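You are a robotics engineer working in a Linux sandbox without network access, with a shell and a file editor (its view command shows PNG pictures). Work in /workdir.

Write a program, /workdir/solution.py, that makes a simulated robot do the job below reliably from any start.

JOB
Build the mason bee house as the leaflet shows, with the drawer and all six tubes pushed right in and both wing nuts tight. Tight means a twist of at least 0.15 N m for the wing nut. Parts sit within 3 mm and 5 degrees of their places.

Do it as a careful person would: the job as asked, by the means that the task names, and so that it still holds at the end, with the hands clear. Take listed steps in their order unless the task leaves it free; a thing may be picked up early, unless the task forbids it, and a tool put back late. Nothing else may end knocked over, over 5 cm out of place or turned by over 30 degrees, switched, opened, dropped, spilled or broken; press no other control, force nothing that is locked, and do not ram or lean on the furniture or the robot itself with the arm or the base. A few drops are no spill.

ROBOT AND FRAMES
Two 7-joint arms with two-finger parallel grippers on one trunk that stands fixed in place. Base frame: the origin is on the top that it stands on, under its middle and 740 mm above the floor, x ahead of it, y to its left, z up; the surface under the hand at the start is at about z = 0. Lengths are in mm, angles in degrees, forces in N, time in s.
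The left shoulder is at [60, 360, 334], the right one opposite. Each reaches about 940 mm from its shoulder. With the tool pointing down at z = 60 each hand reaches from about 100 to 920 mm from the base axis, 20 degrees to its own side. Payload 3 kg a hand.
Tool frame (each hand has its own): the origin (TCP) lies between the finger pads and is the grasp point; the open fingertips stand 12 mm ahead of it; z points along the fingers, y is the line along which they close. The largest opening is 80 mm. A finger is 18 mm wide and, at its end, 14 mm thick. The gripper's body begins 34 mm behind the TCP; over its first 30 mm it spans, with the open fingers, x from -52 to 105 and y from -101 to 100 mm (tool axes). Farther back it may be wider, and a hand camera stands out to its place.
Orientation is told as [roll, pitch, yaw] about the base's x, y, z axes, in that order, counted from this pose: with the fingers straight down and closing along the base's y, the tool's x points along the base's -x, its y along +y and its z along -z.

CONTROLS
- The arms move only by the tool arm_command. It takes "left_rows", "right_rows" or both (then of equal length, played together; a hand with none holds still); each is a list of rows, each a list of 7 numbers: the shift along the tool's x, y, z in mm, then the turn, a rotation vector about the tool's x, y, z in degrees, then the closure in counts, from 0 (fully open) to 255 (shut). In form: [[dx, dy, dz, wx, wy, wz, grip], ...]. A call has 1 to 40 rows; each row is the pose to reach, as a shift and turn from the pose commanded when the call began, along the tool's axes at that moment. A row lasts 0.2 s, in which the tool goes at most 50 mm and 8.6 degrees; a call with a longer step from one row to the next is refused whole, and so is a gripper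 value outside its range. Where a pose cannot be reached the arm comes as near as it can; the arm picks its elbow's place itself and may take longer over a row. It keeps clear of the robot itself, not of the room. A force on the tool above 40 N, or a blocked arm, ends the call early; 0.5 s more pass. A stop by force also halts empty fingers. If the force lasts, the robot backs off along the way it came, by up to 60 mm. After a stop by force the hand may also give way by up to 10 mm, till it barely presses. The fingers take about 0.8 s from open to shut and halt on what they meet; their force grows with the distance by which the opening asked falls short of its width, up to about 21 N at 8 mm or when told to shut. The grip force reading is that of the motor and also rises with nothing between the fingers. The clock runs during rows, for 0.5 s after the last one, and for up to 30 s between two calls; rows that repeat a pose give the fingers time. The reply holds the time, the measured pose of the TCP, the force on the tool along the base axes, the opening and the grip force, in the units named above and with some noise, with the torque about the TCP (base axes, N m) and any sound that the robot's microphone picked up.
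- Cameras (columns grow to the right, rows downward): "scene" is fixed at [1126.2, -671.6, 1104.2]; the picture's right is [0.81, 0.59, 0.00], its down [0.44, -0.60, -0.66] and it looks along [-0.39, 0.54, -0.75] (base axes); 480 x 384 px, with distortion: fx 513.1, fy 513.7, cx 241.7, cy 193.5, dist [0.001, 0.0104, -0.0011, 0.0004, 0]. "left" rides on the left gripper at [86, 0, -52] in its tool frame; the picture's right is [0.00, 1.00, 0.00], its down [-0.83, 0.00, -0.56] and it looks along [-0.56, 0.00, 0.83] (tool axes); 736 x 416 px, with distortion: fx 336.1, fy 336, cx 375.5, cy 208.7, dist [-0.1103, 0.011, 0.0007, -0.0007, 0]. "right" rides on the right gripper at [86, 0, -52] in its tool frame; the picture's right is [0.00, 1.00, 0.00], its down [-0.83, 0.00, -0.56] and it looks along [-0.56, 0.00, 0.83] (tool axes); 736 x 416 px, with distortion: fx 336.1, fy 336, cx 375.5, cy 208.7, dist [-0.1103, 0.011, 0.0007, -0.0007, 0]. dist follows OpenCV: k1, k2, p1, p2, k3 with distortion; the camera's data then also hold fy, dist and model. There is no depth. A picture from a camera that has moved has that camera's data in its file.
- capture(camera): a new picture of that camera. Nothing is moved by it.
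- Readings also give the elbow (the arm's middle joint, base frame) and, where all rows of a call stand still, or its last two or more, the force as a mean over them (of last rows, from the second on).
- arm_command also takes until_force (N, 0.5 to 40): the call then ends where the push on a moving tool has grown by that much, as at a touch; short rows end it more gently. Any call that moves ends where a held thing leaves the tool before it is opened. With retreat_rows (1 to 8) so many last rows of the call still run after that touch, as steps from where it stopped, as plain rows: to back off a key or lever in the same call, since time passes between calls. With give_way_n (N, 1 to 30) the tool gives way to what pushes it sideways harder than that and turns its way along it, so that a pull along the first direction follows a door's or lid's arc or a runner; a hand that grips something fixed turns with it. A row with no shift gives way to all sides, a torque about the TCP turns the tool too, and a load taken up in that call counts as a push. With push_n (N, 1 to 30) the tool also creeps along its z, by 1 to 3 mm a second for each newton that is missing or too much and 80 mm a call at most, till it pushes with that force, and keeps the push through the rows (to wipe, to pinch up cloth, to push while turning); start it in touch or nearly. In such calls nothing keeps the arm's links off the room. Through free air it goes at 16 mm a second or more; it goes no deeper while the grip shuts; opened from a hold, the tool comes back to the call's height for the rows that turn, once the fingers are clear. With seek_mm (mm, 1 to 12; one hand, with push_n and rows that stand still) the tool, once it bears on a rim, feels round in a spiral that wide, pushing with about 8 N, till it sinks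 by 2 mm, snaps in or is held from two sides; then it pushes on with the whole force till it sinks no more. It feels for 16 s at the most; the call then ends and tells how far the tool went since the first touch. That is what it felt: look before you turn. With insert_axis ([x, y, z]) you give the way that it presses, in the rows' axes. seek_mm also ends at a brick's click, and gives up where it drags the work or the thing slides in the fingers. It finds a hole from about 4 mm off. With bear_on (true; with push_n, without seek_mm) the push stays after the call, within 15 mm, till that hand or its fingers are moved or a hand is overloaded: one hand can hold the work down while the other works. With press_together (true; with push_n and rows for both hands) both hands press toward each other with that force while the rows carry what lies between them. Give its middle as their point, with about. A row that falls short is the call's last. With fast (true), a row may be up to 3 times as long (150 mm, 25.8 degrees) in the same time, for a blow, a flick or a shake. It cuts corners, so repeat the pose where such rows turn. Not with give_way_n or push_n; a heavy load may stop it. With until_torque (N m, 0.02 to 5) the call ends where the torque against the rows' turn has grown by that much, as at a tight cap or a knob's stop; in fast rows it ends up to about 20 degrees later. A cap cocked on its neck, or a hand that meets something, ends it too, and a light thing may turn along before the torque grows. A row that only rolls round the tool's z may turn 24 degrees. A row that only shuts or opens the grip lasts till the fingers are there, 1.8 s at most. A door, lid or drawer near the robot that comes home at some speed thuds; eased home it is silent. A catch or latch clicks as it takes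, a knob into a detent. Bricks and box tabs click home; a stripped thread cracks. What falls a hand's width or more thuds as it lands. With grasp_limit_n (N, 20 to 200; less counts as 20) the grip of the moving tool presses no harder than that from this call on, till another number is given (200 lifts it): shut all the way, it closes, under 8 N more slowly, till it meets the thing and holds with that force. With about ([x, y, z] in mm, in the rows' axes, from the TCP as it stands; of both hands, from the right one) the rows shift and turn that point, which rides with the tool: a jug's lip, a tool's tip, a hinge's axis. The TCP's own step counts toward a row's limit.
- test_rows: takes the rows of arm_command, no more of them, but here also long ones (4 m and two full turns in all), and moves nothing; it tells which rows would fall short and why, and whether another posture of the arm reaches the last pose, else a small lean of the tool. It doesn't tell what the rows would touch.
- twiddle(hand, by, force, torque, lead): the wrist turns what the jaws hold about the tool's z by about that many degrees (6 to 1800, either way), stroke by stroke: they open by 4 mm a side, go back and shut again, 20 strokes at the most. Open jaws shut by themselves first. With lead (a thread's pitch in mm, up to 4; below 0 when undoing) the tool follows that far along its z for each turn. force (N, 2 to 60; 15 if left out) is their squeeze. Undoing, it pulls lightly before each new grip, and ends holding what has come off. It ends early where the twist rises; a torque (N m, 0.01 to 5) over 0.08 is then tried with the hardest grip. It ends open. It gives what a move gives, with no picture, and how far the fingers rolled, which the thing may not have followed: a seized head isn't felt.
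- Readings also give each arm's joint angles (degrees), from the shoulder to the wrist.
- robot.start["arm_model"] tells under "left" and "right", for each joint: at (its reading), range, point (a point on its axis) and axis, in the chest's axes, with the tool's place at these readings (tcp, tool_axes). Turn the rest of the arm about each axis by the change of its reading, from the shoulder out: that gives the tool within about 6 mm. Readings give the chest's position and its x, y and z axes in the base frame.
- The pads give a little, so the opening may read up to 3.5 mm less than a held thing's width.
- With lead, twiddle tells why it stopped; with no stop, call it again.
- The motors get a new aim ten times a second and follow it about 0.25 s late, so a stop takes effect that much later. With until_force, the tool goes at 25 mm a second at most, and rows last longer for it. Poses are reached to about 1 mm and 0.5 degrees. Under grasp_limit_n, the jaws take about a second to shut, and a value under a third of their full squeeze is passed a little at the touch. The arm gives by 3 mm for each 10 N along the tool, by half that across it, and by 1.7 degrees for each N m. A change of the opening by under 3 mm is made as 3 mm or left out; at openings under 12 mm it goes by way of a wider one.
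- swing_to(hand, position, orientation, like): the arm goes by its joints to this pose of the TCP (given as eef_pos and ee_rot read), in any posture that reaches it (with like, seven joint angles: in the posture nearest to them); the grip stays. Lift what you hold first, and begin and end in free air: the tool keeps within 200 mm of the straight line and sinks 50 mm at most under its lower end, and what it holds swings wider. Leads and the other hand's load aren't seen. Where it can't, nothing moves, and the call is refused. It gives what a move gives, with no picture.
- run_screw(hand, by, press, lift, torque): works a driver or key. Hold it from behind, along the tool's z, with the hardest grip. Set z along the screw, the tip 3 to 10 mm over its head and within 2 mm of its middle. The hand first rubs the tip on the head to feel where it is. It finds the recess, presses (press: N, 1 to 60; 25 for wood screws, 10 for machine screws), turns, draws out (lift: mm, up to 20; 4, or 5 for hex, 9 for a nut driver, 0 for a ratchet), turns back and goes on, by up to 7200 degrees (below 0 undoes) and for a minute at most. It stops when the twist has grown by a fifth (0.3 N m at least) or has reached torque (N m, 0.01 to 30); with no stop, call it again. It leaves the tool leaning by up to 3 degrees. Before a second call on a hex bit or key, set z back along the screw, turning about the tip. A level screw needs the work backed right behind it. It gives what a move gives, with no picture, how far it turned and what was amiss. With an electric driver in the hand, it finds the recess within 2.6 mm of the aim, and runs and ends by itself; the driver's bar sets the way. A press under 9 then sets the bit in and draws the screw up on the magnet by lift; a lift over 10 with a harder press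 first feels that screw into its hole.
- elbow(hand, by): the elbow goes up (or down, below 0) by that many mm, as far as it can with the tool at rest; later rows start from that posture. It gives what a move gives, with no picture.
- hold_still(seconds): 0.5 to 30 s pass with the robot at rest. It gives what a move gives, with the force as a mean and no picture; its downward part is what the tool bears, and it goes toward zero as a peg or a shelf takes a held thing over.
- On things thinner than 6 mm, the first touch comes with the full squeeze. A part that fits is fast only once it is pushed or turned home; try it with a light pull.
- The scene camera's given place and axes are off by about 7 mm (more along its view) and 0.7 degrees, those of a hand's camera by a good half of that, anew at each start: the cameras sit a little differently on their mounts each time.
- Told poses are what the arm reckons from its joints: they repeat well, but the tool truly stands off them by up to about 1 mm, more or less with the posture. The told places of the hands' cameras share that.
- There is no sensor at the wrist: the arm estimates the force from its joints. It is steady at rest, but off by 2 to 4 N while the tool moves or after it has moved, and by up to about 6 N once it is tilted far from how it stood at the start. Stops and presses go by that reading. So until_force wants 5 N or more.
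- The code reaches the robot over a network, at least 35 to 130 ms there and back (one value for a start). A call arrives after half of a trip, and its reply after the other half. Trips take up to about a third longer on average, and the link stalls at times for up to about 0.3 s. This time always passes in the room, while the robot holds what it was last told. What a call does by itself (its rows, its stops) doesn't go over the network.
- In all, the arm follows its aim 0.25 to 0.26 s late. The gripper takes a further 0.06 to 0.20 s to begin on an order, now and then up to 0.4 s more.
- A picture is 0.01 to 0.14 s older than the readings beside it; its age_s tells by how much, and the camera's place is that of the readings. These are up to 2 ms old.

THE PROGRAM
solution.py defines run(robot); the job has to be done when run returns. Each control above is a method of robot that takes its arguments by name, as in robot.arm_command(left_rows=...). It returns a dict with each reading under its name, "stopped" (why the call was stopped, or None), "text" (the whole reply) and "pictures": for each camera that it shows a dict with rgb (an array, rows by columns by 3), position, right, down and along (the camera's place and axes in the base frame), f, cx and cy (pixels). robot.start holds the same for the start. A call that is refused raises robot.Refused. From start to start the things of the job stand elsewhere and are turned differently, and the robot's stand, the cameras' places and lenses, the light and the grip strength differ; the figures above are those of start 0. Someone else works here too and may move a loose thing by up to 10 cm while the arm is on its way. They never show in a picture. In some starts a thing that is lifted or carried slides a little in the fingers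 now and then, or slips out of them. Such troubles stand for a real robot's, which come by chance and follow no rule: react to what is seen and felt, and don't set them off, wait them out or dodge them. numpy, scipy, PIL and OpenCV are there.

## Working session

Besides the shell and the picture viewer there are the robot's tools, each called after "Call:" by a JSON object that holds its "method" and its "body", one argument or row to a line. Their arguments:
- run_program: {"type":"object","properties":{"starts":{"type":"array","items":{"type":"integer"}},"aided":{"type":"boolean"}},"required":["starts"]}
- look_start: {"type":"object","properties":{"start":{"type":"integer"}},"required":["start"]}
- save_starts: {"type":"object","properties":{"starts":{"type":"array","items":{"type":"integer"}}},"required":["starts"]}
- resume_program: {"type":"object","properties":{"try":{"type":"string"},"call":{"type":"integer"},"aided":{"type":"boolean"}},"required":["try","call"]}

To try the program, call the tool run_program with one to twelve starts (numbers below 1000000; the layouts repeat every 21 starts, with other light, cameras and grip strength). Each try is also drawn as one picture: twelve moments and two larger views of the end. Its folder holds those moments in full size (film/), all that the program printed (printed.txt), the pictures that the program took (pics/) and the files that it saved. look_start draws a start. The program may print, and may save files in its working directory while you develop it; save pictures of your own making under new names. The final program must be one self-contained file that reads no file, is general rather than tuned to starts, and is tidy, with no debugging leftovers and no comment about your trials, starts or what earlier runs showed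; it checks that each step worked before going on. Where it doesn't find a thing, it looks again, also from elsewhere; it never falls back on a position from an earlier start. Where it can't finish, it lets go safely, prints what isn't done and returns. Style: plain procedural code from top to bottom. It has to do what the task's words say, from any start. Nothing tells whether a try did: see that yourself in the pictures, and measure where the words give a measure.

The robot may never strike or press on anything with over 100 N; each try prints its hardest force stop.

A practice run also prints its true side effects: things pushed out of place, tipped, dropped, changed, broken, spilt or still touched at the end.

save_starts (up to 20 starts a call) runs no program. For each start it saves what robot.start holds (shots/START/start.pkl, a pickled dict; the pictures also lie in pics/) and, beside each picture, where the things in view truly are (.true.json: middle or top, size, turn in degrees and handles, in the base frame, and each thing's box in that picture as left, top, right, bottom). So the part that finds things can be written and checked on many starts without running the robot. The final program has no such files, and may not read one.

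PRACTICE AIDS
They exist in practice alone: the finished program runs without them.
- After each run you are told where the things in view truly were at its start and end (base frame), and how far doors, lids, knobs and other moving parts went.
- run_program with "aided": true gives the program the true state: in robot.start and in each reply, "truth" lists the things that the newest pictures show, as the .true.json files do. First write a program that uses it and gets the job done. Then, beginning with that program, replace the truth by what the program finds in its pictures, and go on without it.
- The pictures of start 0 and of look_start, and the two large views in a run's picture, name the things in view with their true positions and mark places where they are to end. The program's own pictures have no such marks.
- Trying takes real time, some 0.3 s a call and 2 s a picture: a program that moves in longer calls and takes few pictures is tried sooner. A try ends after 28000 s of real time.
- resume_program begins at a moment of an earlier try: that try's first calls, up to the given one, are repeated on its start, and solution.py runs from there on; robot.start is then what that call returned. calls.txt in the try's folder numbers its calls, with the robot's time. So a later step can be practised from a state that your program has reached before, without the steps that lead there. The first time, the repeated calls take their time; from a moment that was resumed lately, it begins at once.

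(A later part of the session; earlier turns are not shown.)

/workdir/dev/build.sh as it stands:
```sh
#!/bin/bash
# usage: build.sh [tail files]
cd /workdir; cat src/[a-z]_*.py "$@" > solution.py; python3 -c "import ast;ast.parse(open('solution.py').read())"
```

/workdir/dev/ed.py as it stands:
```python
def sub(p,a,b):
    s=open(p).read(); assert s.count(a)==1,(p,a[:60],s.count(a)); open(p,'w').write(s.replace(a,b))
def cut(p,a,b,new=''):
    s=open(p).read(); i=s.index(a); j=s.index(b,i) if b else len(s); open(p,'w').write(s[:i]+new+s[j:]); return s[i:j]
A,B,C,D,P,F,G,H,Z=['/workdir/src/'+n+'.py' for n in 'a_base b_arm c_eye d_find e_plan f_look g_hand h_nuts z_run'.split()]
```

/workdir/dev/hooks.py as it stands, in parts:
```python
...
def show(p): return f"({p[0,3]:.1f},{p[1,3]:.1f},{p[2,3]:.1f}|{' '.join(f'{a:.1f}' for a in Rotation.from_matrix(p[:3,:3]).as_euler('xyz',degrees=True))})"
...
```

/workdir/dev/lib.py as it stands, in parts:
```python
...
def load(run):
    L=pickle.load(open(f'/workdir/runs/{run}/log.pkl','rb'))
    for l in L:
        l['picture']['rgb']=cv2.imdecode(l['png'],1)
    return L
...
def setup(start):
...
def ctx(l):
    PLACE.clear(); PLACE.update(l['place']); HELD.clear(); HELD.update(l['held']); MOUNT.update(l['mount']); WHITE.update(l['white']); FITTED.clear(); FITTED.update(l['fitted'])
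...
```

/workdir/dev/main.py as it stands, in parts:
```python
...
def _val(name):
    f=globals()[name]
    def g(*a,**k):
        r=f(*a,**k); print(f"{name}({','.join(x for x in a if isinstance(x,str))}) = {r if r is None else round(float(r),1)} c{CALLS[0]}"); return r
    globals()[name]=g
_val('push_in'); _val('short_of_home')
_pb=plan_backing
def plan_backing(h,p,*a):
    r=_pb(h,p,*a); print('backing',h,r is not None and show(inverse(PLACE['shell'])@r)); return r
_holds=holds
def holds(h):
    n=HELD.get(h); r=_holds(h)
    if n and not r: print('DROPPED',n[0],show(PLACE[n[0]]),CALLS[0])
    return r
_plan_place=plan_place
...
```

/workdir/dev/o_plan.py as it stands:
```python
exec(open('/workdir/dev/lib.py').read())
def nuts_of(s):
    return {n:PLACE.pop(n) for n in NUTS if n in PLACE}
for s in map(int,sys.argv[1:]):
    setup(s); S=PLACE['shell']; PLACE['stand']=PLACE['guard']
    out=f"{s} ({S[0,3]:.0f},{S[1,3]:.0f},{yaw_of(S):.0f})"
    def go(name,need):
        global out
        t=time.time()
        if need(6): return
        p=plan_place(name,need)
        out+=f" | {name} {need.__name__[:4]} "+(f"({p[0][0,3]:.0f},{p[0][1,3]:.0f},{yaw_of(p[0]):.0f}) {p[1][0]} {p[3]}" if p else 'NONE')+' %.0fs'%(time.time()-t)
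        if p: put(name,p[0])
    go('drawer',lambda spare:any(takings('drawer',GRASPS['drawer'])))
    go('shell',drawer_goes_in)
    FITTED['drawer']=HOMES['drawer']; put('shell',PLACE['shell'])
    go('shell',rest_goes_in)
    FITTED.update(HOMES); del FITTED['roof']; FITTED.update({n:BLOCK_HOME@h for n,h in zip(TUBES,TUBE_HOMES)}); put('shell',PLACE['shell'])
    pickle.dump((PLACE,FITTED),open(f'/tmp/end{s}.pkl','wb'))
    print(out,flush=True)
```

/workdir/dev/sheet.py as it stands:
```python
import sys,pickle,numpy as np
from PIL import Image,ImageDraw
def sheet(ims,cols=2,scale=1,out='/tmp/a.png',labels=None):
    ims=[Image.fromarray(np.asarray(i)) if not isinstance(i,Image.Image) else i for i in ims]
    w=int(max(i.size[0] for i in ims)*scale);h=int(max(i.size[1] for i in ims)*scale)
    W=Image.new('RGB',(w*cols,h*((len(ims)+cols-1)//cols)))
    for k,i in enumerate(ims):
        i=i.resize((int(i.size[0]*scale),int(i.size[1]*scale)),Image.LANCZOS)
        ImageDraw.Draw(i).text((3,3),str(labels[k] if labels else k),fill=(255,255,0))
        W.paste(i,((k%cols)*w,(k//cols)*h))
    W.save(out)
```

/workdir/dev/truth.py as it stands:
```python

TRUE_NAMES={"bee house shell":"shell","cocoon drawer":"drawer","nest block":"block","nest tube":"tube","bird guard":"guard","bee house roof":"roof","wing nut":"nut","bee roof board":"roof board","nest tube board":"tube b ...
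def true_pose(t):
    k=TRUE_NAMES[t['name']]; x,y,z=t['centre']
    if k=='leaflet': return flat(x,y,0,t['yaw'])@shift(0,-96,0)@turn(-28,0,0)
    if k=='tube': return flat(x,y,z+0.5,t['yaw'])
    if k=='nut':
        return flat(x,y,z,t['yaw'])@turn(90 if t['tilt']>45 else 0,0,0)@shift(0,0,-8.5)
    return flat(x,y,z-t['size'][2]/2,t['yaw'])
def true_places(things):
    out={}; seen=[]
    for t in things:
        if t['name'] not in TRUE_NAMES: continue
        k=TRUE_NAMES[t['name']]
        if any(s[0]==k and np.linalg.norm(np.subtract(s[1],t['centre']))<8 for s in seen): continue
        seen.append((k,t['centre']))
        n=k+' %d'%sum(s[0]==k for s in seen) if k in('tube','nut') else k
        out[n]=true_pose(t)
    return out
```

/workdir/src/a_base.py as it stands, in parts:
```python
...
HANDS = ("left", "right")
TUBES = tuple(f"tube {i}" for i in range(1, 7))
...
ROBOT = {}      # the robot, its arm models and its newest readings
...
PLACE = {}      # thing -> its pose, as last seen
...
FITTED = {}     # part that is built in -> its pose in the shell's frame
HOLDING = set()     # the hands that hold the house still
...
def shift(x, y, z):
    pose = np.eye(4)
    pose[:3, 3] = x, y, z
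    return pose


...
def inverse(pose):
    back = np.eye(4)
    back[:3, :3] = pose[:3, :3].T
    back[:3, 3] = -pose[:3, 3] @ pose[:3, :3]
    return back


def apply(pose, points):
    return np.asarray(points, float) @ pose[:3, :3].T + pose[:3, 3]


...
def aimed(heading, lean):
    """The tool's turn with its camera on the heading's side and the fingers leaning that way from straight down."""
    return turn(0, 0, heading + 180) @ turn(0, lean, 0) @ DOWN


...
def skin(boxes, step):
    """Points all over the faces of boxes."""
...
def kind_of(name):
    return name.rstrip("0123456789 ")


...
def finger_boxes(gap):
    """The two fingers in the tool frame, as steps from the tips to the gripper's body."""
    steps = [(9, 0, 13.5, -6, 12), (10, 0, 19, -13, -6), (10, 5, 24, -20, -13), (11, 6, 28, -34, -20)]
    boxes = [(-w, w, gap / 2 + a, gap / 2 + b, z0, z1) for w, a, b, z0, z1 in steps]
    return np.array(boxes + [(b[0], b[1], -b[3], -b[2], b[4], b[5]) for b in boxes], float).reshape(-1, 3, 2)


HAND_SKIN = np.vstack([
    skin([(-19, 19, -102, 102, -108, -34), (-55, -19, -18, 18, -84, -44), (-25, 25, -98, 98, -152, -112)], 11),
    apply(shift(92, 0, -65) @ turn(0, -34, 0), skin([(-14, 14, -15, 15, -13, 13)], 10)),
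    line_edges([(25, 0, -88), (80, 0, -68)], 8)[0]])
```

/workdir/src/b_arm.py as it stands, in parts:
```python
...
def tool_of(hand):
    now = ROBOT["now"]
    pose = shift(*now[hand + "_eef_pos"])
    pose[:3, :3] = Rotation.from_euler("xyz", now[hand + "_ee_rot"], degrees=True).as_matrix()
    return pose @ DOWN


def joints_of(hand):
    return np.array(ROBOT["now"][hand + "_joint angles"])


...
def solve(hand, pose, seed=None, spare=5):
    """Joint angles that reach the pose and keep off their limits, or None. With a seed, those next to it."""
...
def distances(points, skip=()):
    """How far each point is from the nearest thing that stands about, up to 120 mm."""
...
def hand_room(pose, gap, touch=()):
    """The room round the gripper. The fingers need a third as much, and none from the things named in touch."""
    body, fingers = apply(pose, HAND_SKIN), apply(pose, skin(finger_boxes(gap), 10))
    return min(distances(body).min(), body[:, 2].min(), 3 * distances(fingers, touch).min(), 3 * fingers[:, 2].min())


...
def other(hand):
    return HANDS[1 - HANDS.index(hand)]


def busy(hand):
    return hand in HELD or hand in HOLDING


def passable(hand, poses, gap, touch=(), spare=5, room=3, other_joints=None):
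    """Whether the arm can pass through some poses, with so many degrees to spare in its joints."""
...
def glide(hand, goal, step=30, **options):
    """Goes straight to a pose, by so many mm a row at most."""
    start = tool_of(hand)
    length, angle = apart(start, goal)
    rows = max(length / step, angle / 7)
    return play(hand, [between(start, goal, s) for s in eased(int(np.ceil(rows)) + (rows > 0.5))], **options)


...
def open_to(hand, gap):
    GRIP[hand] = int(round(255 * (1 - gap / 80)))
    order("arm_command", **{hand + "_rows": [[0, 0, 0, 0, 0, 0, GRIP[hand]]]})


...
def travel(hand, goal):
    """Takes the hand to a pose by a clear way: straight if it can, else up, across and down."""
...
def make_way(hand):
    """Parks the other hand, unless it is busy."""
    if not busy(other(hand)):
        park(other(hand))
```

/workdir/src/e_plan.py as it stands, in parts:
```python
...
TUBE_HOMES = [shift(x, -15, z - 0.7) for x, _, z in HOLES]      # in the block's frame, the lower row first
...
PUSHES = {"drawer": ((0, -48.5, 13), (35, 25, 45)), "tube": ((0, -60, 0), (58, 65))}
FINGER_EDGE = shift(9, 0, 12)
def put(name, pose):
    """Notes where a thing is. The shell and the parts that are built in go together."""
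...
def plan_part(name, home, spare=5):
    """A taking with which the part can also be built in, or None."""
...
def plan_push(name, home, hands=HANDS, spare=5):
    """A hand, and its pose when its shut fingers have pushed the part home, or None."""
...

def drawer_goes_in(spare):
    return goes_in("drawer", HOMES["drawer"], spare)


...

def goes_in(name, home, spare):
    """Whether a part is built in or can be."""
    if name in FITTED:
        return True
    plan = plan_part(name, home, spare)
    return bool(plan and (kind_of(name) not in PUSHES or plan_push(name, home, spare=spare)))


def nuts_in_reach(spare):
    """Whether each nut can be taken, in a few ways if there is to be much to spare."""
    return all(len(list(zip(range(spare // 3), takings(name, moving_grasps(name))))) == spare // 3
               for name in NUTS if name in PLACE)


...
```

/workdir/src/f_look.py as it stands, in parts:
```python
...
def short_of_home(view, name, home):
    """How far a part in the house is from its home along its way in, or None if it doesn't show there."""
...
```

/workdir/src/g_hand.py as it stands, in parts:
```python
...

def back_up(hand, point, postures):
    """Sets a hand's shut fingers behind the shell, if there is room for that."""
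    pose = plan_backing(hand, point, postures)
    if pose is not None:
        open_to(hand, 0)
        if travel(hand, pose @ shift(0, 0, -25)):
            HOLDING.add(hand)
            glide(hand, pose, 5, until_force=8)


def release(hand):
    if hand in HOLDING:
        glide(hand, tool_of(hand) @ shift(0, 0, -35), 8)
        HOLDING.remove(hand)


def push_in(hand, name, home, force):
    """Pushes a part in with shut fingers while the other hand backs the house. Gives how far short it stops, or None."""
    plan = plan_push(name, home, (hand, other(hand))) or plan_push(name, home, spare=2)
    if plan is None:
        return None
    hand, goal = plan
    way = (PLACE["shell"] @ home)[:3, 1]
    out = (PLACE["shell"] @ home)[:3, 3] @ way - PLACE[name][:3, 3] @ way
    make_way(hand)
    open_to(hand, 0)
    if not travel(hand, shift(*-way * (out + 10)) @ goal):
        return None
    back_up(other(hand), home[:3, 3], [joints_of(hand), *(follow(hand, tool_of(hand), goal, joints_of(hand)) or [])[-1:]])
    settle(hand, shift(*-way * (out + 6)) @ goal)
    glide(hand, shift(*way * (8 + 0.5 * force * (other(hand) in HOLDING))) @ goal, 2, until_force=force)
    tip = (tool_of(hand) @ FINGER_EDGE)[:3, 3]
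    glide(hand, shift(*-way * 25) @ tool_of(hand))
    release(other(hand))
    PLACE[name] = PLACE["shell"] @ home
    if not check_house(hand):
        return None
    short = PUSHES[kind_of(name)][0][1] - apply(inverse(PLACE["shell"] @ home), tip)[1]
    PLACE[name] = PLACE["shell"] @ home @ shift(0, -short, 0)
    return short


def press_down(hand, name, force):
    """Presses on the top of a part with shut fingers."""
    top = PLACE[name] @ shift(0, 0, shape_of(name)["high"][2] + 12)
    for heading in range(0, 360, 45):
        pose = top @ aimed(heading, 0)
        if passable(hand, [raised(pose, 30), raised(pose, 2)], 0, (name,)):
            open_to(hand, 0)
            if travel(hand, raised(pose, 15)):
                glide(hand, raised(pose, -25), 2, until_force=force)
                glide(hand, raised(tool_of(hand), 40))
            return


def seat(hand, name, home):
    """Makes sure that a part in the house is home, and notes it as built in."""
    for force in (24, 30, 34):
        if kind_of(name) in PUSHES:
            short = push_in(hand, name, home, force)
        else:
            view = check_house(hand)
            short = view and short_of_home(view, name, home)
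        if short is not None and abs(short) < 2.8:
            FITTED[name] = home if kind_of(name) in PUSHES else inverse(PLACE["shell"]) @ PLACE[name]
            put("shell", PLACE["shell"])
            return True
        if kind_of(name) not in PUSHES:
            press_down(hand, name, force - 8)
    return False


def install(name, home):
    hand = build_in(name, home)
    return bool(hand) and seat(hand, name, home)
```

```bash
cd /workdir; for s in 31 46 42; do echo == $s; cut -c1-140 runs/034_start$s/full.txt | sed -n '/MARK surv/,$p'; done
```

```text
== 31
MARK survey call=41 t=83.2
  v10 drawer (-0.8,-0.5,-0.2|-0.0 0.3 -0.0) 0.77
  v11 held drawer (0.2,-0.2,0.7|-0.3 0.0 0.1) 0.75
  v12 held drawer (0.3,-0.1,0.5|0.0 -0.1 0.0) 0.81
  v12 shell (-0.0,-0.1,-0.1|-0.1 -0.0 0.0) 0.86
  v13 held drawer (-0.0,0.0,-0.0|-0.0 0.1 -0.0) 0.80
  v13 shell (-0.2,-0.4,0.1|-0.1 0.2 0.3) 0.91
  v14 held drawer (-0.3,0.1,-0.7|0.0 -0.1 -0.0) 0.76
  v14 shell (0.1,0.5,0.0|0.2 0.1 -0.2) 0.77
bring(left,drawer) -> True c80
backing right (6.2,102.5,124.9|180.0 -42.0 -115.0)
travel(right) -> False c99
  v15 shell (-2.2,2.2,0.1|0.0 0.1 -1.6) 0.83
push_in(left,drawer) = -9.4 c103
travel(right) -> False c103
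backing right (6.2,102.5,124.9|-180.0 -42.0 -115.0)
  STOP c114 left [588.4, -37.6, 38.6] F[6.2, 8.6, 32.9]  the force on the tool passed its 
travel(right) -> False c117
  v16 shell (-1.7,2.9,-0.1|-0.0 0.0 -1.5) 0.81
push_in(left,drawer) = -9.4 c121
travel(right) -> False c121
  STOP c124 left [588.0, -39.4, 39.4] F[2.1, -0.2, 1.8]  the force on the tool passed its 
travel(left) -> False c124
push_in(left,drawer) = None c124
== 46
MARK survey call=38 t=79.3
  v10 drawer (-0.7,-0.6,-0.6|-0.0 0.2 0.0) 0.81
  v11 held drawer (-0.0,-0.3,0.8|-0.0 0.3 0.2) 0.79
  v12 held drawer (-0.0,-0.0,-0.0|-0.0 0.1 0.0) 0.75
  v12 shell (-1.0,0.9,-0.2|0.1 -0.1 0.1) 0.82
  v13 held drawer (-0.0,0.0,-0.0|0.0 0.0 0.0) 0.75
  v13 shell (-0.2,0.1,-0.1|-0.0 0.2 0.1) 0.75
  v14 held drawer (-0.1,0.1,0.3|0.2 0.3 0.0) 0.77
  v14 shell (0.3,-0.0,-0.0|-0.3 -0.1 0.0) 0.69
bring(left,drawer) -> True c77
backing right (-0.0,98.2,124.9|-180.0 -42.0 -90.0)
  v15 shell (0.0,1.5,0.1|0.2 0.3 0.2) 0.84
push_in(left,drawer) = -14.2 c100
backing right (-0.0,98.2,124.9|-180.0 -42.0 -90.0)
  STOP c109 left [633.0, 81.9, 38.5] F[-0.4, -2.3, 2.0]  the force on the tool passed its 
  STOP c111 left [622.8, 80.1, 39.6] F[2.5, -1.0, 1.5]  the force on the tool passed its 
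  v16 shell (-1.3,9.5,-0.1|-0.0 0.1 0.3) 0.84
push_in(left,drawer) = -5.0 c117
backing right (-0.0,98.2,124.9|-180.0 -42.0 -90.0)
  v17 shell (-0.3,1.6,0.2|0.1 0.0 0.1) 0.82
push_in(left,drawer) = -18.6 c137
== 42
MARK survey call=41 t=83.7
plan_place shell (527.1,12.4,1.2|-0.0 0.1 -99.7) -> (553.6,10.0,0.0|0.0 0.0 -104.9) left lift 7 2s
  v10 shell (1.0,0.7,-0.7|0.2 -0.3 -0.2) 0.93
  v11 shell (-0.4,1.8,-0.8|0.5 0.1 0.1) 0.94
move(shell,left) -> True c61
  v12 drawer (-0.2,-1.1,-0.8|-0.1 -0.0 0.1) 0.76
  v13 held drawer (-0.0,0.3,0.5|0.3 0.3 0.0) 0.84
  STOP c81 left [496.6, 88.3, 300.2] F[0.1, -0.6, -0.1]  the held thing left the tool; the
travel(left) -> False c81
bring(left,drawer) -> False c81
DROPPED drawer (507.8,55.3,0.0|0.0 0.0 -162.9) 83
find(drawer) -> False c86
find_again(drawer) -> True c128
plan_place drawer (366.6,56.5,0.7|-0.1 -0.0 -37.7) -> None 2s
arrange(drawer) -> False c128
plan_place shell (554.1,9.9,0.6|0.0 -0.1 -104.7) -> None 5s
arrange(shell) -> False c128
```

```bash
cd /workdir && python3 - <<'E'
exec(open('/workdir/dev/ed.py').read())
cut(P,'def plan_backing','def drawer_goes_in','''def plan_backing(hand, home, postures, spare=4):
    """The pose in which a hand's shut fingers stand behind the shell, in line with the push on a part, or None."""
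    for height in home[2, 3] + np.array([10, 30]):
        for lean in (55, 42, 68):
            for aside in (0, 25, -25, 50, -50):
                edge = shift(home[0, 3], 83.5 + 13.5 * abs(np.sin(np.radians(aside))), np.clip(height, 45, 122))
                pose = PLACE["shell"] @ edge @ aimed(aside - 90, lean) @ inverse(FINGER_EDGE)
                if all(passable(hand, [pose @ shift(0, 0, -25), pose], 0, ("shell", *FITTED), spare, other_joints=joints)
                       for joints in postures):
                    return pose
    return None


''')
cut(P,'def goes_in','def nuts_in_reach','''def goes_in(name, home, spare):
    """Whether a part is built in or can be. A tube may be tight, so the other hand has to get behind the house."""
    if name in FITTED:
        return True
    plan = plan_part(name, home, spare)
    if plan is None or kind_of(name) not in PUSHES:
        return plan is not None
    push = plan_push(name, home, (plan[0], other(plan[0])), spare)
    return bool(push) and (name == "drawer" or plan_backing(other(push[0]), home, [solve(*push)], spare / 2) is not None)


''')
cut(G,'def back_up','def release','''def back_up(hand, home, postures):
    """Sets a hand's shut fingers behind the shell, if there is room for that."""
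    pose = plan_backing(hand, home, postures)
    if pose is not None:
        open_to(hand, 0)
        if travel(hand, pose @ shift(0, 0, -25)):
            HOLDING.add(hand)
            glide(hand, pose, 5, until_force=8)


''')
cut(G,'def push_in','def press_down','''def push_in(hand, name, home, force):
    """Pushes a part in with shut fingers. For a firm push the other hand backs the house. Gives the fingers' end point."""
    plan = plan_push(name, home, (hand, other(hand))) or plan_push(name, home, spare=2)
    if plan is None:
        return None
    hand, goal = plan
    way = (PLACE["shell"] @ home)[:3, 1]
    out = max((PLACE["shell"] @ home)[:3, 3] @ way - PLACE[name][:3, 3] @ way, 0)
    make_way(hand)
    open_to(hand, 0)
    if not travel(hand, shift(*-way * (out + 10)) @ goal):
        return None
    if force > 15:
        back_up(other(hand), home, [joints_of(hand), solve(hand, goal, spare=2)])
    glide(hand, shift(*way * (4 + 0.6 * force * busy(other(hand)))) @ goal, 2, until_force=force)
    tip = (tool_of(hand) @ FINGER_EDGE)[:3, 3]
    glide(hand, shift(*-way * 25) @ tool_of(hand))
    release(other(hand))
    PLACE[name] = PLACE["shell"] @ home
    return tip


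''')
cut(G,'def seat','def install','''def seat(hand, name, home):
    """Brings a part in the house home and checks that: a tube by where the push on it ends, other parts by sight."""
    for attempt, force in enumerate((24, 30, 33) if name in TUBES else (12, 22, 30)):
        if kind_of(name) in PUSHES:
            tip = push_in(hand, name, home, force)
        elif attempt:
            press_down(hand, name, force)
        view = check_house(hand)
        if view is None or name in TUBES and tip is None:
            return False
        if name in TUBES:
            short = PUSHES["tube"][0][1] - apply(inverse(PLACE["shell"] @ home), tip)[1]
            PLACE[name] = PLACE["shell"] @ home @ shift(0, -max(short, 0), 0)
        else:
            short = short_of_home(view, name, home)
        if short is not None and -5 < short < 2.5:
            FITTED[name] = home if kind_of(name) in PUSHES else inverse(PLACE["shell"]) @ PLACE[name]
            put("shell", PLACE["shell"])
            return True
    return False


''')
m='/workdir/dev/main.py'
sub(m,"_val('push_in'); _val('short_of_home')","""_val('short_of_home')
_pi=push_in; TIP=[None]
def push_in(h,n,home,f):
    r=_pi(h,n,home,f); TIP[0]=None if r is None else (r,home,n); return r
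_ch=check_house
def check_house(h):
    v=_ch(h)
    if TIP[0] is not None: print('tip',np.round(apply(inverse(PLACE['shell']@TIP[0][1]),TIP[0][0])-PUSHES[kind_of(TIP[0][2])][0],1)); TIP[0]=None
    return v""")
sub(m,"""    r=_pb(h,p,*a); print('backing',h,r is not None and show(inverse(PLACE['shell'])@r)); return r""","""    r=_pb(h,p,*a)
    if len(a)==1: print('backing',h,r is not None and show(inverse(PLACE['shell'])@r))
    return r""")
E
(python3 dev/o_plan.py 0 1 2 3 4 5 6 7 8 9 10 > /tmp/p1.txt 2>&1 &  python3 dev/o_plan.py 11 12 13 14 15 16 17 18 19 20 > /tmp/p2.txt 2>&1; wait); cat /tmp/p1.txt /tmp/p2.txt
```

```text
0 (527,12,-100) | shell draw (552,10,-105) l 7 2s | shell rest (552,10,-15) l 7 3s
1 (542,73,-100) | shell rest (598,60,-150) l 7 30s
2 (483,-67,94) | shell rest (484,-74,-0) r 30 5s
3 (476,63,79) | shell rest (480,60,15) l 7 2s
4 (522,69,96) | shell rest (518,60,15) l 7 2s
5 (468,43,-105) | shell draw (530,60,-105) l 7 2s | shell rest (530,60,-15) l 7 4s
6 (499,-98,98) | shell rest (492,-90,165) r 7 4s
7 (469,-31,84) | shell rest (470,-24,-0) r 16 3s
8 (504,-30,-73) | shell rest (496,-40,-15) r 7 3s
9 (479,-21,77) | shell rest (484,-24,-0) r 30 3s
10 (478,-36,93) | shell rest (484,-24,15) r 7 15s
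11 (526,54,-24) | drawer <lam (639,274,-90) l 7 1s | shell draw (548,60,-75) l 7 2s | shell rest (548,60,-15) l 7 3s
12 (475,60,90) | shell rest (462,76,-0) l 16 8s
13 (519,51,84) | shell rest (514,60,15) l 30 3s
14 (492,62,-154) | shell draw (484,60,105) l 7 2s | shell rest (484,60,-165) l 7 2s
15 (467,-57,7) | shell draw (462,-58,90) r 16 2s | shell rest (462,-58,-0) r 16 4s
16 (514,-22,84) | shell rest (480,-24,15) r 7 27s
17 (520,59,-158) | shell draw (518,60,-105) l 7 1s | shell rest (518,60,-15) l 7 3s
18 (417,-22,43)
19 (477,-46,14) | shell draw (484,-40,75) r 7 1s | shell rest (484,-40,15) r 7 3s
20 (523,-35,94) | shell rest (514,-40,15) r 7 3s
```

```bash
cd /workdir && dev/build.sh dev/hooks.py dev/main.py
```

```text
(no output)
```

Call:
{"method": "run_program", "body": {
  "starts": [31,46,44]
}}

```text
start 31: the program ran to its end; ended at 319 s after 202 calls; force stops 0; side effects: none; picture: runs/035_start31/film.png
truly, at the start (base frame, mm): bee house shell middle [478.0, -36.0, 78.0], turned 93.0 degrees; cocoon drawer middle [665.0, 136.0, 21.0], turned -109.0 degrees; nest block middle [399.0, -319.0, 50.0], turned -56.0 degrees; nest tube middle [633.0, -355.0, 22.0], turned 90.0 degrees; nest tube middle [633.0, -323.0, 22.0], turned 90.0 degrees; nest tube middle [633.0, -291.0, 22.0], turned 90.0 degrees; nest tube middle [633.0, -259.0, 22.0], turned 90.0 degrees; nest tube middle [633.0, -227.0, 22.0], turned 90.0 degrees; nest tube middle [633.0, -195.0, 22.0], turned 90.0 degrees; bird guard middle [595.0, 310.0, 52.0], turned 180.0 degrees; bee house roof middle [484.0, 185.0, 22.0], turned 90.0 degrees; wing nut middle [550.0, -142.0, 7.0], turned 7.0 degrees; wing nut middle [406.0, -196.0, 15.0], turned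 -39.0 degrees; bee roof board middle [545.0, 210.0, 13.0], turned 90.0 degrees; nest tube board middle [545.0, -275.0, 11.0], turned 90.0 degrees; bee house leaflet middle [199.0, 55.0, 133.0], turned 92.0 degrees
truly, at the end (base frame, mm): bee house shell middle [469.0, -23.0, 78.0], turned 15.0 degrees; cocoon drawer middle [481.0, -74.0, 25.0], turned 15.0 degrees; nest block middle [464.0, -4.0, 90.0], turned 15.0 degrees; nest tube middle [445.0, -62.0, 65.0], turned 15.0 degrees; nest tube middle [633.0, -323.0, 22.0], turned 90.0 degrees; nest tube middle [633.0, -291.0, 22.0], turned 90.0 degrees; nest tube middle [633.0, -259.0, 22.0], turned 90.0 degrees; nest tube middle [633.0, -227.0, 22.0], turned 90.0 degrees; nest tube middle [633.0, -195.0, 22.0], turned 90.0 degrees; bird guard middle [595.0, 310.0, 52.0], turned 180.0 degrees; bee house roof middle [484.0, 185.0, 22.0], turned 90.0 degrees; wing nut middle [550.0, -142.0, 7.0], turned 7.0 degrees; wing nut middle [408.0, -197.0, 15.0], turned -39.0 degrees; kitchen scale middle [280.0, 700.0, 169.0], turned -90.0 degrees
Not done: tube 1, tube 2, tube 3, tube 4, tube 5, tube 6, guard, roof, nut 1, nut 2 cpu 50

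start 46: the program ran to its end; ended at 310 s after 214 calls; force stops 0; side effects: none; picture: runs/035_start46/film.png
truly, at the start (base frame, mm): bee house shell middle [522.0, 69.0, 78.0], turned 96.0 degrees; cocoon drawer middle [649.0, 275.0, 21.0], turned 90.0 degrees; nest block middle [397.0, -260.0, 50.0], turned -66.0 degrees; nest tube middle [633.0, -255.0, 22.0], turned 90.0 degrees; nest tube middle [633.0, -223.0, 22.0], turned 90.0 degrees; nest tube middle [633.0, -191.0, 22.0], turned 90.0 degrees; nest tube middle [633.0, -159.0, 22.0], turned 90.0 degrees; nest tube middle [633.0, -127.0, 22.0], turned 90.0 degrees; nest tube middle [633.0, -95.0, 22.0], turned 90.0 degrees; bird guard middle [595.0, 410.0, 52.0], turned -180.0 degrees; bee house roof middle [484.0, 285.0, 22.0], turned 90.0 degrees; wing nut middle [500.0, -105.0, 16.0], turned 90.0 degrees; wing nut middle [443.0, -112.0, 15.0], turned -124.0 degrees; bee roof board middle [545.0, 310.0, 13.0], turned 90.0 degrees; nest tube board middle [545.0, -175.0, 11.0], turned 90.0 degrees; bee house leaflet middle [206.0, -6.0, 133.0], turned 88.0 degrees
truly, at the end (base frame, mm): bee house shell middle [520.0, 58.0, 78.0], turned 15.0 degrees; cocoon drawer middle [532.0, 7.0, 25.0], turned 15.0 degrees; nest block middle [515.0, 78.0, 90.0], turned 15.0 degrees; nest tube middle [495.0, 20.0, 65.0], turned 15.0 degrees; nest tube middle [633.0, -223.0, 22.0], turned 90.0 degrees; nest tube middle [633.0, -191.0, 22.0], turned 90.0 degrees; nest tube middle [633.0, -159.0, 22.0], turned 90.0 degrees; nest tube middle [633.0, -127.0, 22.0], turned 90.0 degrees; nest tube middle [633.0, -95.0, 22.0], turned 90.0 degrees; bird guard middle [595.0, 410.0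, 52.0], turned -180.0 degrees; bee house roof middle [484.0, 285.0, 22.0], turned 90.0 degrees; wing nut middle [500.0, -105.0, 16.0], turned 90.0 degrees; wing nut middle [442.0, -114.0, 15.0], turned -124.0 degrees
Not done: tube 1, tube 2, tube 3, tube 4, tube 5, tube 6, guard, roof, nut 1, nut 2 cpu 38

start 44: the program ran to its end; ended at 338 s after 223 calls; force stops 0; side effects: none; picture: runs/035_start44/film.png
truly, at the start (base frame, mm): bee house shell middle [483.0, -67.0, 78.0], turned 94.0 degrees; cocoon drawer middle [675.0, 80.0, 21.0], turned 13.0 degrees; nest block middle [407.0, -352.0, 50.0], turned -37.0 degrees; nest tube middle [633.0, -405.0, 22.0], turned 90.0 degrees; nest tube middle [633.0, -373.0, 22.0], turned 90.0 degrees; nest tube middle [633.0, -341.0, 22.0], turned 90.0 degrees; nest tube middle [633.0, -309.0, 22.0], turned 90.0 degrees; nest tube middle [633.0, -277.0, 22.0], turned 90.0 degrees; nest tube middle [633.0, -245.0, 22.0], turned 90.0 degrees; bird guard middle [595.0, 260.0, 52.0], turned 180.0 degrees; bee house roof middle [484.0, 135.0, 22.0], turned 90.0 degrees; wing nut middle [487.0, -240.0, 15.0], turned 93.0 degrees; wing nut middle [386.0, -234.0, 7.0], turned 117.0 degrees; bee roof board middle [545.0, 160.0, 13.0], turned 90.0 degrees; nest tube board middle [545.0, -325.0, 11.0], turned 90.0 degrees
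truly, at the end (base frame, mm): bee house shell middle [486.0, -67.0, 78.0], turned -1.0 degrees; cocoon drawer middle [484.0, -119.0, 25.0], turned -1.0 degrees; nest block middle [486.0, -46.0, 90.0], turned -1.0 degrees; nest tube middle [452.0, -98.0, 65.0], turned -1.0 degrees; nest tube middle [633.0, -373.0, 22.0], turned 90.0 degrees; nest tube middle [633.0, -341.0, 22.0], turned 90.0 degrees; nest tube middle [633.0, -309.0, 22.0], turned 90.0 degrees; nest tube middle [633.0, -277.0, 22.0], turned 90.0 degrees; nest tube middle [633.0, -245.0, 22.0], turned 90.0 degrees; bird guard middle [595.0, 260.0, 52.0], turned -180.0 degrees; bee house roof middle [484.0, 135.0, 22.0], turned 90.0 degrees; wing nut middle [487.0, -242.0, 15.0], turned 93.0 degrees; wing nut middle [386.0, -234.0, 7.0], turned 117.0 degrees; kitchen scale middle [280.0, 650.0, 169.0], turned -90.0 degrees
Not done: tube 1, tube 2, tube 3, tube 4, tube 5, tube 6, guard, roof, nut 1, nut 2 cpu 42
```

```bash
cd /workdir; for s in 31 46 44; do echo == $s; cut -c1-140 runs/035_start$s/full.txt | sed -n '/bring(left,drawer)/,$p' | grep -v held; done
```

```text
== 31
bring(left,drawer) -> True c80
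  v15 shell (-0.3,5.0,-0.3|-0.1 0.1 -0.3) 0.82
tip [ 1.1 -1.3 -0.8]
short_of_home(drawer) = -0.1 c92
plan_place shell (472.5,-37.6,0.1|-0.1 0.3 93.4) -> (468.0,-23.1,0.0|0.0 0.0 14.9) right lift 7 15s
  v16 shell (0.9,0.2,0.1|0.2 -0.2 0.2) 0.91
  v17 shell (-0.7,0.8,-0.8|0.3 0.5 0.2) 0.92
move(shell,right) -> True c112
  v18 shell (-0.5,0.3,-0.3|-0.0 0.0 0.0) 0.87
short_of_home(drawer) = 0.1 c117
MARK drawer call=117 t=211.6
  v19 block (-0.1,0.3,0.1|0.1 0.0 0.1) 0.91
  v21 shell (-0.6,-0.3,0.1|-0.1 0.3 0.0) 0.82
  v22 shell (0.2,-0.3,0.2|-0.2 0.1 0.1) 0.81
  v23 shell (-0.0,0.1,-0.1|0.1 0.0 -0.1) 0.78
bring(right,block) -> True c155
  v24 shell (0.5,0.6,0.2|0.2 -0.4 -0.1) 0.81
short_of_home(block) = 1.3 c160
MARK block call=160 t=266.6
  v25 tube 1 (0.4,-0.6,-0.0|0.0 0.0 -0.0) 0.84
  v27 shell (0.4,0.2,-0.2|0.2 0.0 -0.0) 0.81
  v28 shell (-0.3,-0.2,-0.4|-0.2 -0.0 0.1) 0.74
  v29 shell (0.4,-0.2,0.2|0.1 -0.2 -0.1) 0.71
bring(right,tube 1) -> True c196
  v30 shell (-0.3,0.2,0.1|-0.0 0.1 0.0) 0.87
== 46
bring(left,drawer) -> True c94
  v19 shell (0.1,4.6,-0.3|-0.4 0.1 -0.5) 0.84
tip [ 1.5 -1.1 -0.6]
short_of_home(drawer) = -0.3 c106
plan_place shell (519.7,68.0,0.4|-0.1 0.3 96.3) -> (519.2,59.5,0.0|0.0 0.0 15.0) left lift 7 2s
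  v20 shell (0.8,0.3,0.1|0.1 -0.4 0.0) 0.93
  v21 shell (0.3,0.2,-0.3|0.4 0.1 0.0) 0.89
move(shell,left) -> True c125
  v22 shell (-0.5,-0.3,-0.8|-0.1 0.1 -0.1) 0.86
short_of_home(drawer) = 0.9 c128
MARK drawer call=128 t=206.2
  v23 block (-0.1,-0.6,-0.1|0.1 0.1 0.2) 0.89
  v25 shell (-0.2,0.4,0.1|-0.1 0.1 -0.0) 0.84
  v26 shell (-0.5,-0.3,-0.1|0.0 0.1 -0.1) 0.77
  v27 shell (0.1,0.3,0.1|-0.1 -0.0 0.1) 0.82
bring(right,block) -> True c167
  v28 shell (1.0,0.2,-0.3|0.3 -0.3 -0.2) 0.92
short_of_home(block) = 1.1 c172
MARK block call=172 t=260.4
  v29 tube 1 (0.4,0.3,0.1|0.0 -0.0 0.0) 0.84
  v31 shell (-0.0,0.1,-0.1|0.1 0.2 0.0) 0.84
  v32 shell (0.2,0.2,0.3|-0.1 -0.2 -0.0) 0.74
  v33 shell (-0.4,-0.6,-0.2|0.0 -0.1 0.0) 0.72
bring(right,tube 1) -> True c208
  v34 shell (-0.1,0.5,0.0|-0.0 0.1 -0.0) 0.87
== 44
bring(left,drawer) -> True c81
  v15 shell (0.5,4.4,-0.6|0.1 0.1 -0.3) 0.83
tip [-0.4 -1.3  1.4]
short_of_home(drawer) = -0.2 c93
plan_place shell (479.1,-67.5,0.1|-0.1 0.2 93.9) -> (484.8,-72.2,0.0|0.0 0.0 -0.0) right lift 30 6s
  v16 shell (0.6,-0.9,-0.1|-0.1 -0.2 0.1) 0.91
  v17 shell (0.7,-0.2,-0.7|-0.1 0.0 0.1) 0.94
move(shell,right) -> True c113
  v18 shell (-1.1,0.3,-0.5|-0.1 0.1 0.1) 0.89
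short_of_home(drawer) = -0.3 c118
MARK drawer call=118 t=210.2
  v19 block (0.1,0.7,-0.2|0.2 0.1 0.1) 0.95
  v21 shell (0.5,-0.1,-0.1|-0.0 0.1 -0.2) 0.93
  v22 shell (-0.0,-0.0,0.1|-0.1 0.1 0.1) 0.93
  v23 shell (-0.3,0.2,0.0|-0.0 0.0 0.1) 0.89
bring(right,block) -> True c156
  v24 shell (0.2,0.1,0.0|0.2 -0.3 0.0) 0.79
short_of_home(block) = 0.1 c161
MARK block call=161 t=265.1
  v25 tube 1 (-0.3,-0.0,-0.0|-0.0 -0.0 -0.1) 0.87
  v27 shell (-0.1,0.4,-0.3|0.2 0.2 -0.1) 0.73
  v28 shell (0.3,0.2,0.1|0.0 -0.3 -0.1) 0.75
  v29 shell (0.3,4.8,-0.1|0.2 -0.3 -1.2) 0.76
  v30 shell (0.4,-0.1,-0.1|-0.1 0.0 -0.0) 0.75
  v31 shell (-0.4,-0.2,-0.0|-0.2 0.2 0.0) 0.73
  v32 shell (0.2,-0.1,-0.1|0.0 -0.3 0.0) 0.73
bring(right,tube 1) -> True c217
  v33 shell (-0.1,-0.4,0.3|-0.2 0.3 0.1) 0.81
```

```bash
cd /workdir && cat >> dev/lib.py <<'E'
def state(run,i):
    """log + arms of a run, with the state at view i"""
    L=load(run); st=pickle.loads(list(pickle.load(open(f'/workdir/runs/{run}/states.pkl','rb')).values())[0])
    setup(0); ROBOT.update(st[-2]); ctx(L[i]); h=L[i]['hand']
    for k in HANDS: ROBOT['now'][k+'_joint angles']=ROBOT[k]['parked']
    ROBOT['now'][h+'_joint angles']=solve(h,L[i]['tool'],spare=0); ROBOT['now'][h+'_finger_gap']=L[i]['gap']
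    return L
E
cat > /tmp/d1.py <<'E'
exec(open('/workdir/dev/lib.py').read())
L=state('035_start46',34); name='tube 1'; home=FITTED['block']@TUBE_HOMES[0]
print(show(FITTED['block']),plan_push(name,home))
point, leans = PUSHES['tube']; end = PLACE["shell"] @ home @ shift(*point)
del PLACE[name]
for lean in leans:
    pose = end @ aimed(90, lean) @ inverse(FINGER_EDGE)
    print(hand_room(pose,0),solve('right',pose))
    for n in PLACE:
        o=[k for k in PLACE if k!=n]; a,b=distances(apply(pose,HAND_SKIN),o).min(),distances(apply(pose,skin(finger_boxes(0),10)),o).min()
        if min(a,b)<15: print(n,a,b)
E
python3 /tmp/d1.py
```

```text
(-0.2,20.7,48.0|0.7 0.3 0.3) None
0.0 [ 22.66687833  33.99838229   1.83439539 121.19041024  83.24467939
  57.0752189   29.33024468]
nut 2 13.47040673667348 55.496520071706485
shell 5.785224276029027 0.0
1.8599629243272204 [ 20.61936014  36.68836826   1.5742676  119.9188346   85.7200074
  64.16759839  25.81175096]
nut 2 6.660890365098064 50.32457811784041
drawer 27.56117486342246 14.70106362678734
shell 9.488380581363657 0.6199876414424068
```

```bash
cd /workdir && python3 - <<'E'
exec(open('/workdir/dev/ed.py').read())
sub(P,'''    end = PLACE["shell"] @ home @ shift(*point)
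''','''    end = PLACE["shell"] @ home @ shift(*point) @ shift(-0.12 * home[0, 3], 0, 0)
''')
E
dev/build.sh dev/hooks.py dev/main.py
```

```text
(no output)
```

Call:
{"method": "run_program", "body": {
  "starts": [31,46,44,47]
}}

```text
start 31: the program ran to its end; ended at 537 s after 383 calls; force stops 0; side effects: none; picture: runs/036_start31/film.png
truly, at the start (base frame, mm): bee house shell middle [478.0, -36.0, 78.0], turned 93.0 degrees; cocoon drawer middle [665.0, 136.0, 21.0], turned -109.0 degrees; nest block middle [399.0, -319.0, 50.0], turned -56.0 degrees; nest tube middle [633.0, -355.0, 22.0], turned 90.0 degrees; nest tube middle [633.0, -323.0, 22.0], turned 90.0 degrees; nest tube middle [633.0, -291.0, 22.0], turned 90.0 degrees; nest tube middle [633.0, -259.0, 22.0], turned 90.0 degrees; nest tube middle [633.0, -227.0, 22.0], turned 90.0 degrees; nest tube middle [633.0, -195.0, 22.0], turned 90.0 degrees; bird guard middle [595.0, 310.0, 52.0], turned 180.0 degrees; bee house roof middle [484.0, 185.0, 22.0], turned 90.0 degrees; wing nut middle [550.0, -142.0, 7.0], turned 7.0 degrees; wing nut middle [406.0, -196.0, 15.0], turned -39.0 degrees; bee roof board middle [545.0, 210.0, 13.0], turned 90.0 degrees; nest tube board middle [545.0, -275.0, 11.0], turned 90.0 degrees; bee house leaflet middle [199.0, 55.0, 133.0], turned 92.0 degrees
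truly, at the end (base frame, mm): bee house shell middle [468.0, -7.0, 78.0], turned -180.0 degrees; cocoon drawer middle [468.0, 45.0, 25.0], turned -180.0 degrees; nest block middle [304.0, -189.0, 50.0], turned 47.0 degrees; nest tube middle [633.0, -355.0, 22.0], turned 90.0 degrees; nest tube middle [633.0, -323.0, 22.0], turned 90.0 degrees; nest tube middle [633.0, -291.0, 22.0], turned 90.0 degrees; nest tube middle [633.0, -259.0, 22.0], turned 90.0 degrees; nest tube middle [633.0, -227.0, 22.0], turned 90.0 degrees; nest tube middle [633.0, -195.0, 22.0], turned 90.0 degrees; bird guard middle [595.0, 310.0, 52.0], turned 180.0 degrees; bee house roof middle [484.0, 185.0, 22.0], turned 90.0 degrees; wing nut middle [550.0, -142.0, 7.0], turned 7.0 degrees; wing nut middle [408.0, -197.0, 15.0], turned -39.0 degrees; bee roof board middle [545.0, 210.0, 13.0], turned 90.0 degrees; bee house leaflet middle [152.0, 45.0, 133.0], turned 80.0 degrees; kitchen scale middle [280.0, 700.0, 169.0], turned -90.0 degrees
Not done: block, tube 1, tube 2, tube 3, tube 4, tube 5, tube 6, guard, roof, nut 1, nut 2 cpu 87

start 46: the program ran to its end; ended at 476 s after 315 calls; force stops 0; side effects: none; picture: runs/036_start46/film.png
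truly, at the start (base frame, mm): bee house shell middle [522.0, 69.0, 78.0], turned 96.0 degrees; cocoon drawer middle [649.0, 275.0, 21.0], turned 90.0 degrees; nest block middle [397.0, -260.0, 50.0], turned -66.0 degrees; nest tube middle [633.0, -255.0, 22.0], turned 90.0 degrees; nest tube middle [633.0, -223.0, 22.0], turned 90.0 degrees; nest tube middle [633.0, -191.0, 22.0], turned 90.0 degrees; nest tube middle [633.0, -159.0, 22.0], turned 90.0 degrees; nest tube middle [633.0, -127.0, 22.0], turned 90.0 degrees; nest tube middle [633.0, -95.0, 22.0], turned 90.0 degrees; bird guard middle [595.0, 410.0, 52.0], turned -180.0 degrees; bee house roof middle [484.0, 285.0, 22.0], turned 90.0 degrees; wing nut middle [500.0, -105.0, 16.0], turned 90.0 degrees; wing nut middle [443.0, -112.0, 15.0], turned -124.0 degrees; bee roof board middle [545.0, 310.0, 13.0], turned 90.0 degrees; nest tube board middle [545.0, -175.0, 11.0], turned 90.0 degrees; bee house leaflet middle [206.0, -6.0, 133.0], turned 88.0 degrees
truly, at the end (base frame, mm): bee house shell middle [494.0, 64.0, 78.0], turned 17.0 degrees; cocoon drawer middle [511.0, 9.0, 25.0], turned 19.0 degrees; nest block middle [487.0, 83.0, 90.0], turned 17.0 degrees; nest tube middle [458.0, 59.0, 65.0], turned 17.0 degrees; nest tube middle [633.0, -223.0, 22.0], turned 90.0 degrees; nest tube middle [633.0, -191.0, 22.0], turned 90.0 degrees; nest tube middle [633.0, -159.0, 22.0], turned 90.0 degrees; nest tube middle [633.0, -127.0, 22.0], turned 90.0 degrees; nest tube middle [633.0, -95.0, 22.0], turned 90.0 degrees; bird guard middle [595.0, 410.0, 52.0], turned -180.0 degrees; bee house roof middle [484.0, 285.0, 22.0], turned 90.0 degrees; wing nut middle [500.0, -105.0, 16.0], turned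 90.0 degrees; wing nut middle [442.0, -114.0, 15.0], turned -124.0 degrees
Not done: tube 1, tube 2, tube 3, tube 4, tube 5, tube 6, guard, roof, nut 1, nut 2 cpu 50

start 44: the program ran to its end; ended at 390 s after 237 calls; force stops 0; side effects: none; picture: runs/036_start44/film.png
truly, at the start (base frame, mm): bee house shell middle [483.0, -67.0, 78.0], turned 94.0 degrees; cocoon drawer middle [675.0, 80.0, 21.0], turned 13.0 degrees; nest block middle [407.0, -352.0, 50.0], turned -37.0 degrees; nest tube middle [633.0, -405.0, 22.0], turned 90.0 degrees; nest tube middle [633.0, -373.0, 22.0], turned 90.0 degrees; nest tube middle [633.0, -341.0, 22.0], turned 90.0 degrees; nest tube middle [633.0, -309.0, 22.0], turned 90.0 degrees; nest tube middle [633.0, -277.0, 22.0], turned 90.0 degrees; nest tube middle [633.0, -245.0, 22.0], turned 90.0 degrees; bird guard middle [595.0, 260.0, 52.0], turned 180.0 degrees; bee house roof middle [484.0, 135.0, 22.0], turned 90.0 degrees; wing nut middle [487.0, -240.0, 15.0], turned 93.0 degrees; wing nut middle [386.0, -234.0, 7.0], turned 117.0 degrees; bee roof board middle [545.0, 160.0, 13.0], turned 90.0 degrees; nest tube board middle [545.0, -325.0, 11.0], turned 90.0 degrees
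truly, at the end (base frame, mm): bee house shell middle [477.0, -64.0, 78.0], turned 1.0 degrees; cocoon drawer middle [478.0, -118.0, 25.0], turned 2.0 degrees; nest block middle [478.0, -44.0, 90.0], turned 1.0 degrees; nest tube middle [443.0, -59.0, 65.0], turned 1.0 degrees; nest tube middle [633.0, -373.0, 22.0], turned 90.0 degrees; nest tube middle [633.0, -341.0, 22.0], turned 90.0 degrees; nest tube middle [633.0, -309.0, 22.0], turned 90.0 degrees; nest tube middle [633.0, -277.0, 22.0], turned 90.0 degrees; nest tube middle [633.0, -245.0, 22.0], turned 90.0 degrees; bird guard middle [595.0, 260.0, 52.0], turned 180.0 degrees; bee house roof middle [484.0, 135.0, 22.0], turned 90.0 degrees; wing nut middle [487.0, -238.0, 15.0], turned 93.0 degrees; wing nut middle [386.0, -234.0, 7.0], turned 117.0 degrees; kitchen scale middle [280.0, 650.0, 169.0], turned -90.0 degrees
Not done: tube 1, tube 2, tube 3, tube 4, tube 5, tube 6, guard, roof, nut 1, nut 2 cpu 47

start 47: the program ran to its end; ended at 488 s after 311 calls; force stops 0; side effects: none; picture: runs/036_start47/film.png
truly, at the start (base frame, mm): bee house shell middle [468.0, 43.0, 78.0], turned -105.0 degrees; cocoon drawer middle [629.0, 288.0, 21.0], turned -62.0 degrees; nest block middle [373.0, -244.0, 49.0], turned -112.0 degrees; nest tube middle [633.0, -255.0, 22.0], turned 90.0 degrees; nest tube middle [633.0, -223.0, 22.0], turned 90.0 degrees; nest tube middle [633.0, -191.0, 22.0], turned 90.0 degrees; nest tube middle [633.0, -159.0, 22.0], turned 90.0 degrees; nest tube middle [633.0, -127.0, 22.0], turned 90.0 degrees; nest tube middle [633.0, -95.0, 22.0], turned 90.0 degrees; bird guard middle [559.0, 409.0, 52.0], turned 180.0 degrees; bee house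 roof middle [448.0, 284.0, 22.0], turned 90.0 degrees; wing nut middle [500.0, -105.0, 16.0], turned 90.0 degrees; wing nut middle [429.0, -83.0, 15.0], turned -18.0 degrees; bee roof board middle [509.0, 309.0, 13.0], turned 90.0 degrees; nest tube board middle [545.0, -175.0, 11.0], turned 90.0 degrees
truly, at the end (base frame, mm): bee house shell middle [510.0, 72.0, 78.0], turned -12.0 degrees; cocoon drawer middle [500.0, 18.0, 25.0], turned -11.0 degrees; nest block middle [515.0, 92.0, 90.0], turned -12.0 degrees; nest tube middle [478.0, 85.0, 65.0], turned -12.0 degrees; nest tube middle [633.0, -223.0, 22.0], turned 90.0 degrees; nest tube middle [633.0, -191.0, 22.0], turned 90.0 degrees; nest tube middle [633.0, -159.0, 22.0], turned 90.0 degrees; nest tube middle [633.0, -127.0, 22.0], turned 90.0 degrees; nest tube middle [633.0, -95.0, 22.0], turned 90.0 degrees; bird guard middle [559.0, 409.0, 52.0], turned 180.0 degrees; bee house roof middle [448.0, 284.0, 22.0], turned 90.0 degrees; wing nut middle [500.0, -105.0, 16.0], turned 90.0 degrees; wing nut middle [428.0, -82.0, 15.0], turned -19.0 degrees; kitchen scale middle [280.0, 800.0, 169.0], turned -90.0 degrees
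Not done: tube 1, tube 2, tube 3, tube 4, tube 5, tube 6, guard, roof, nut 1, nut 2 cpu 53
```

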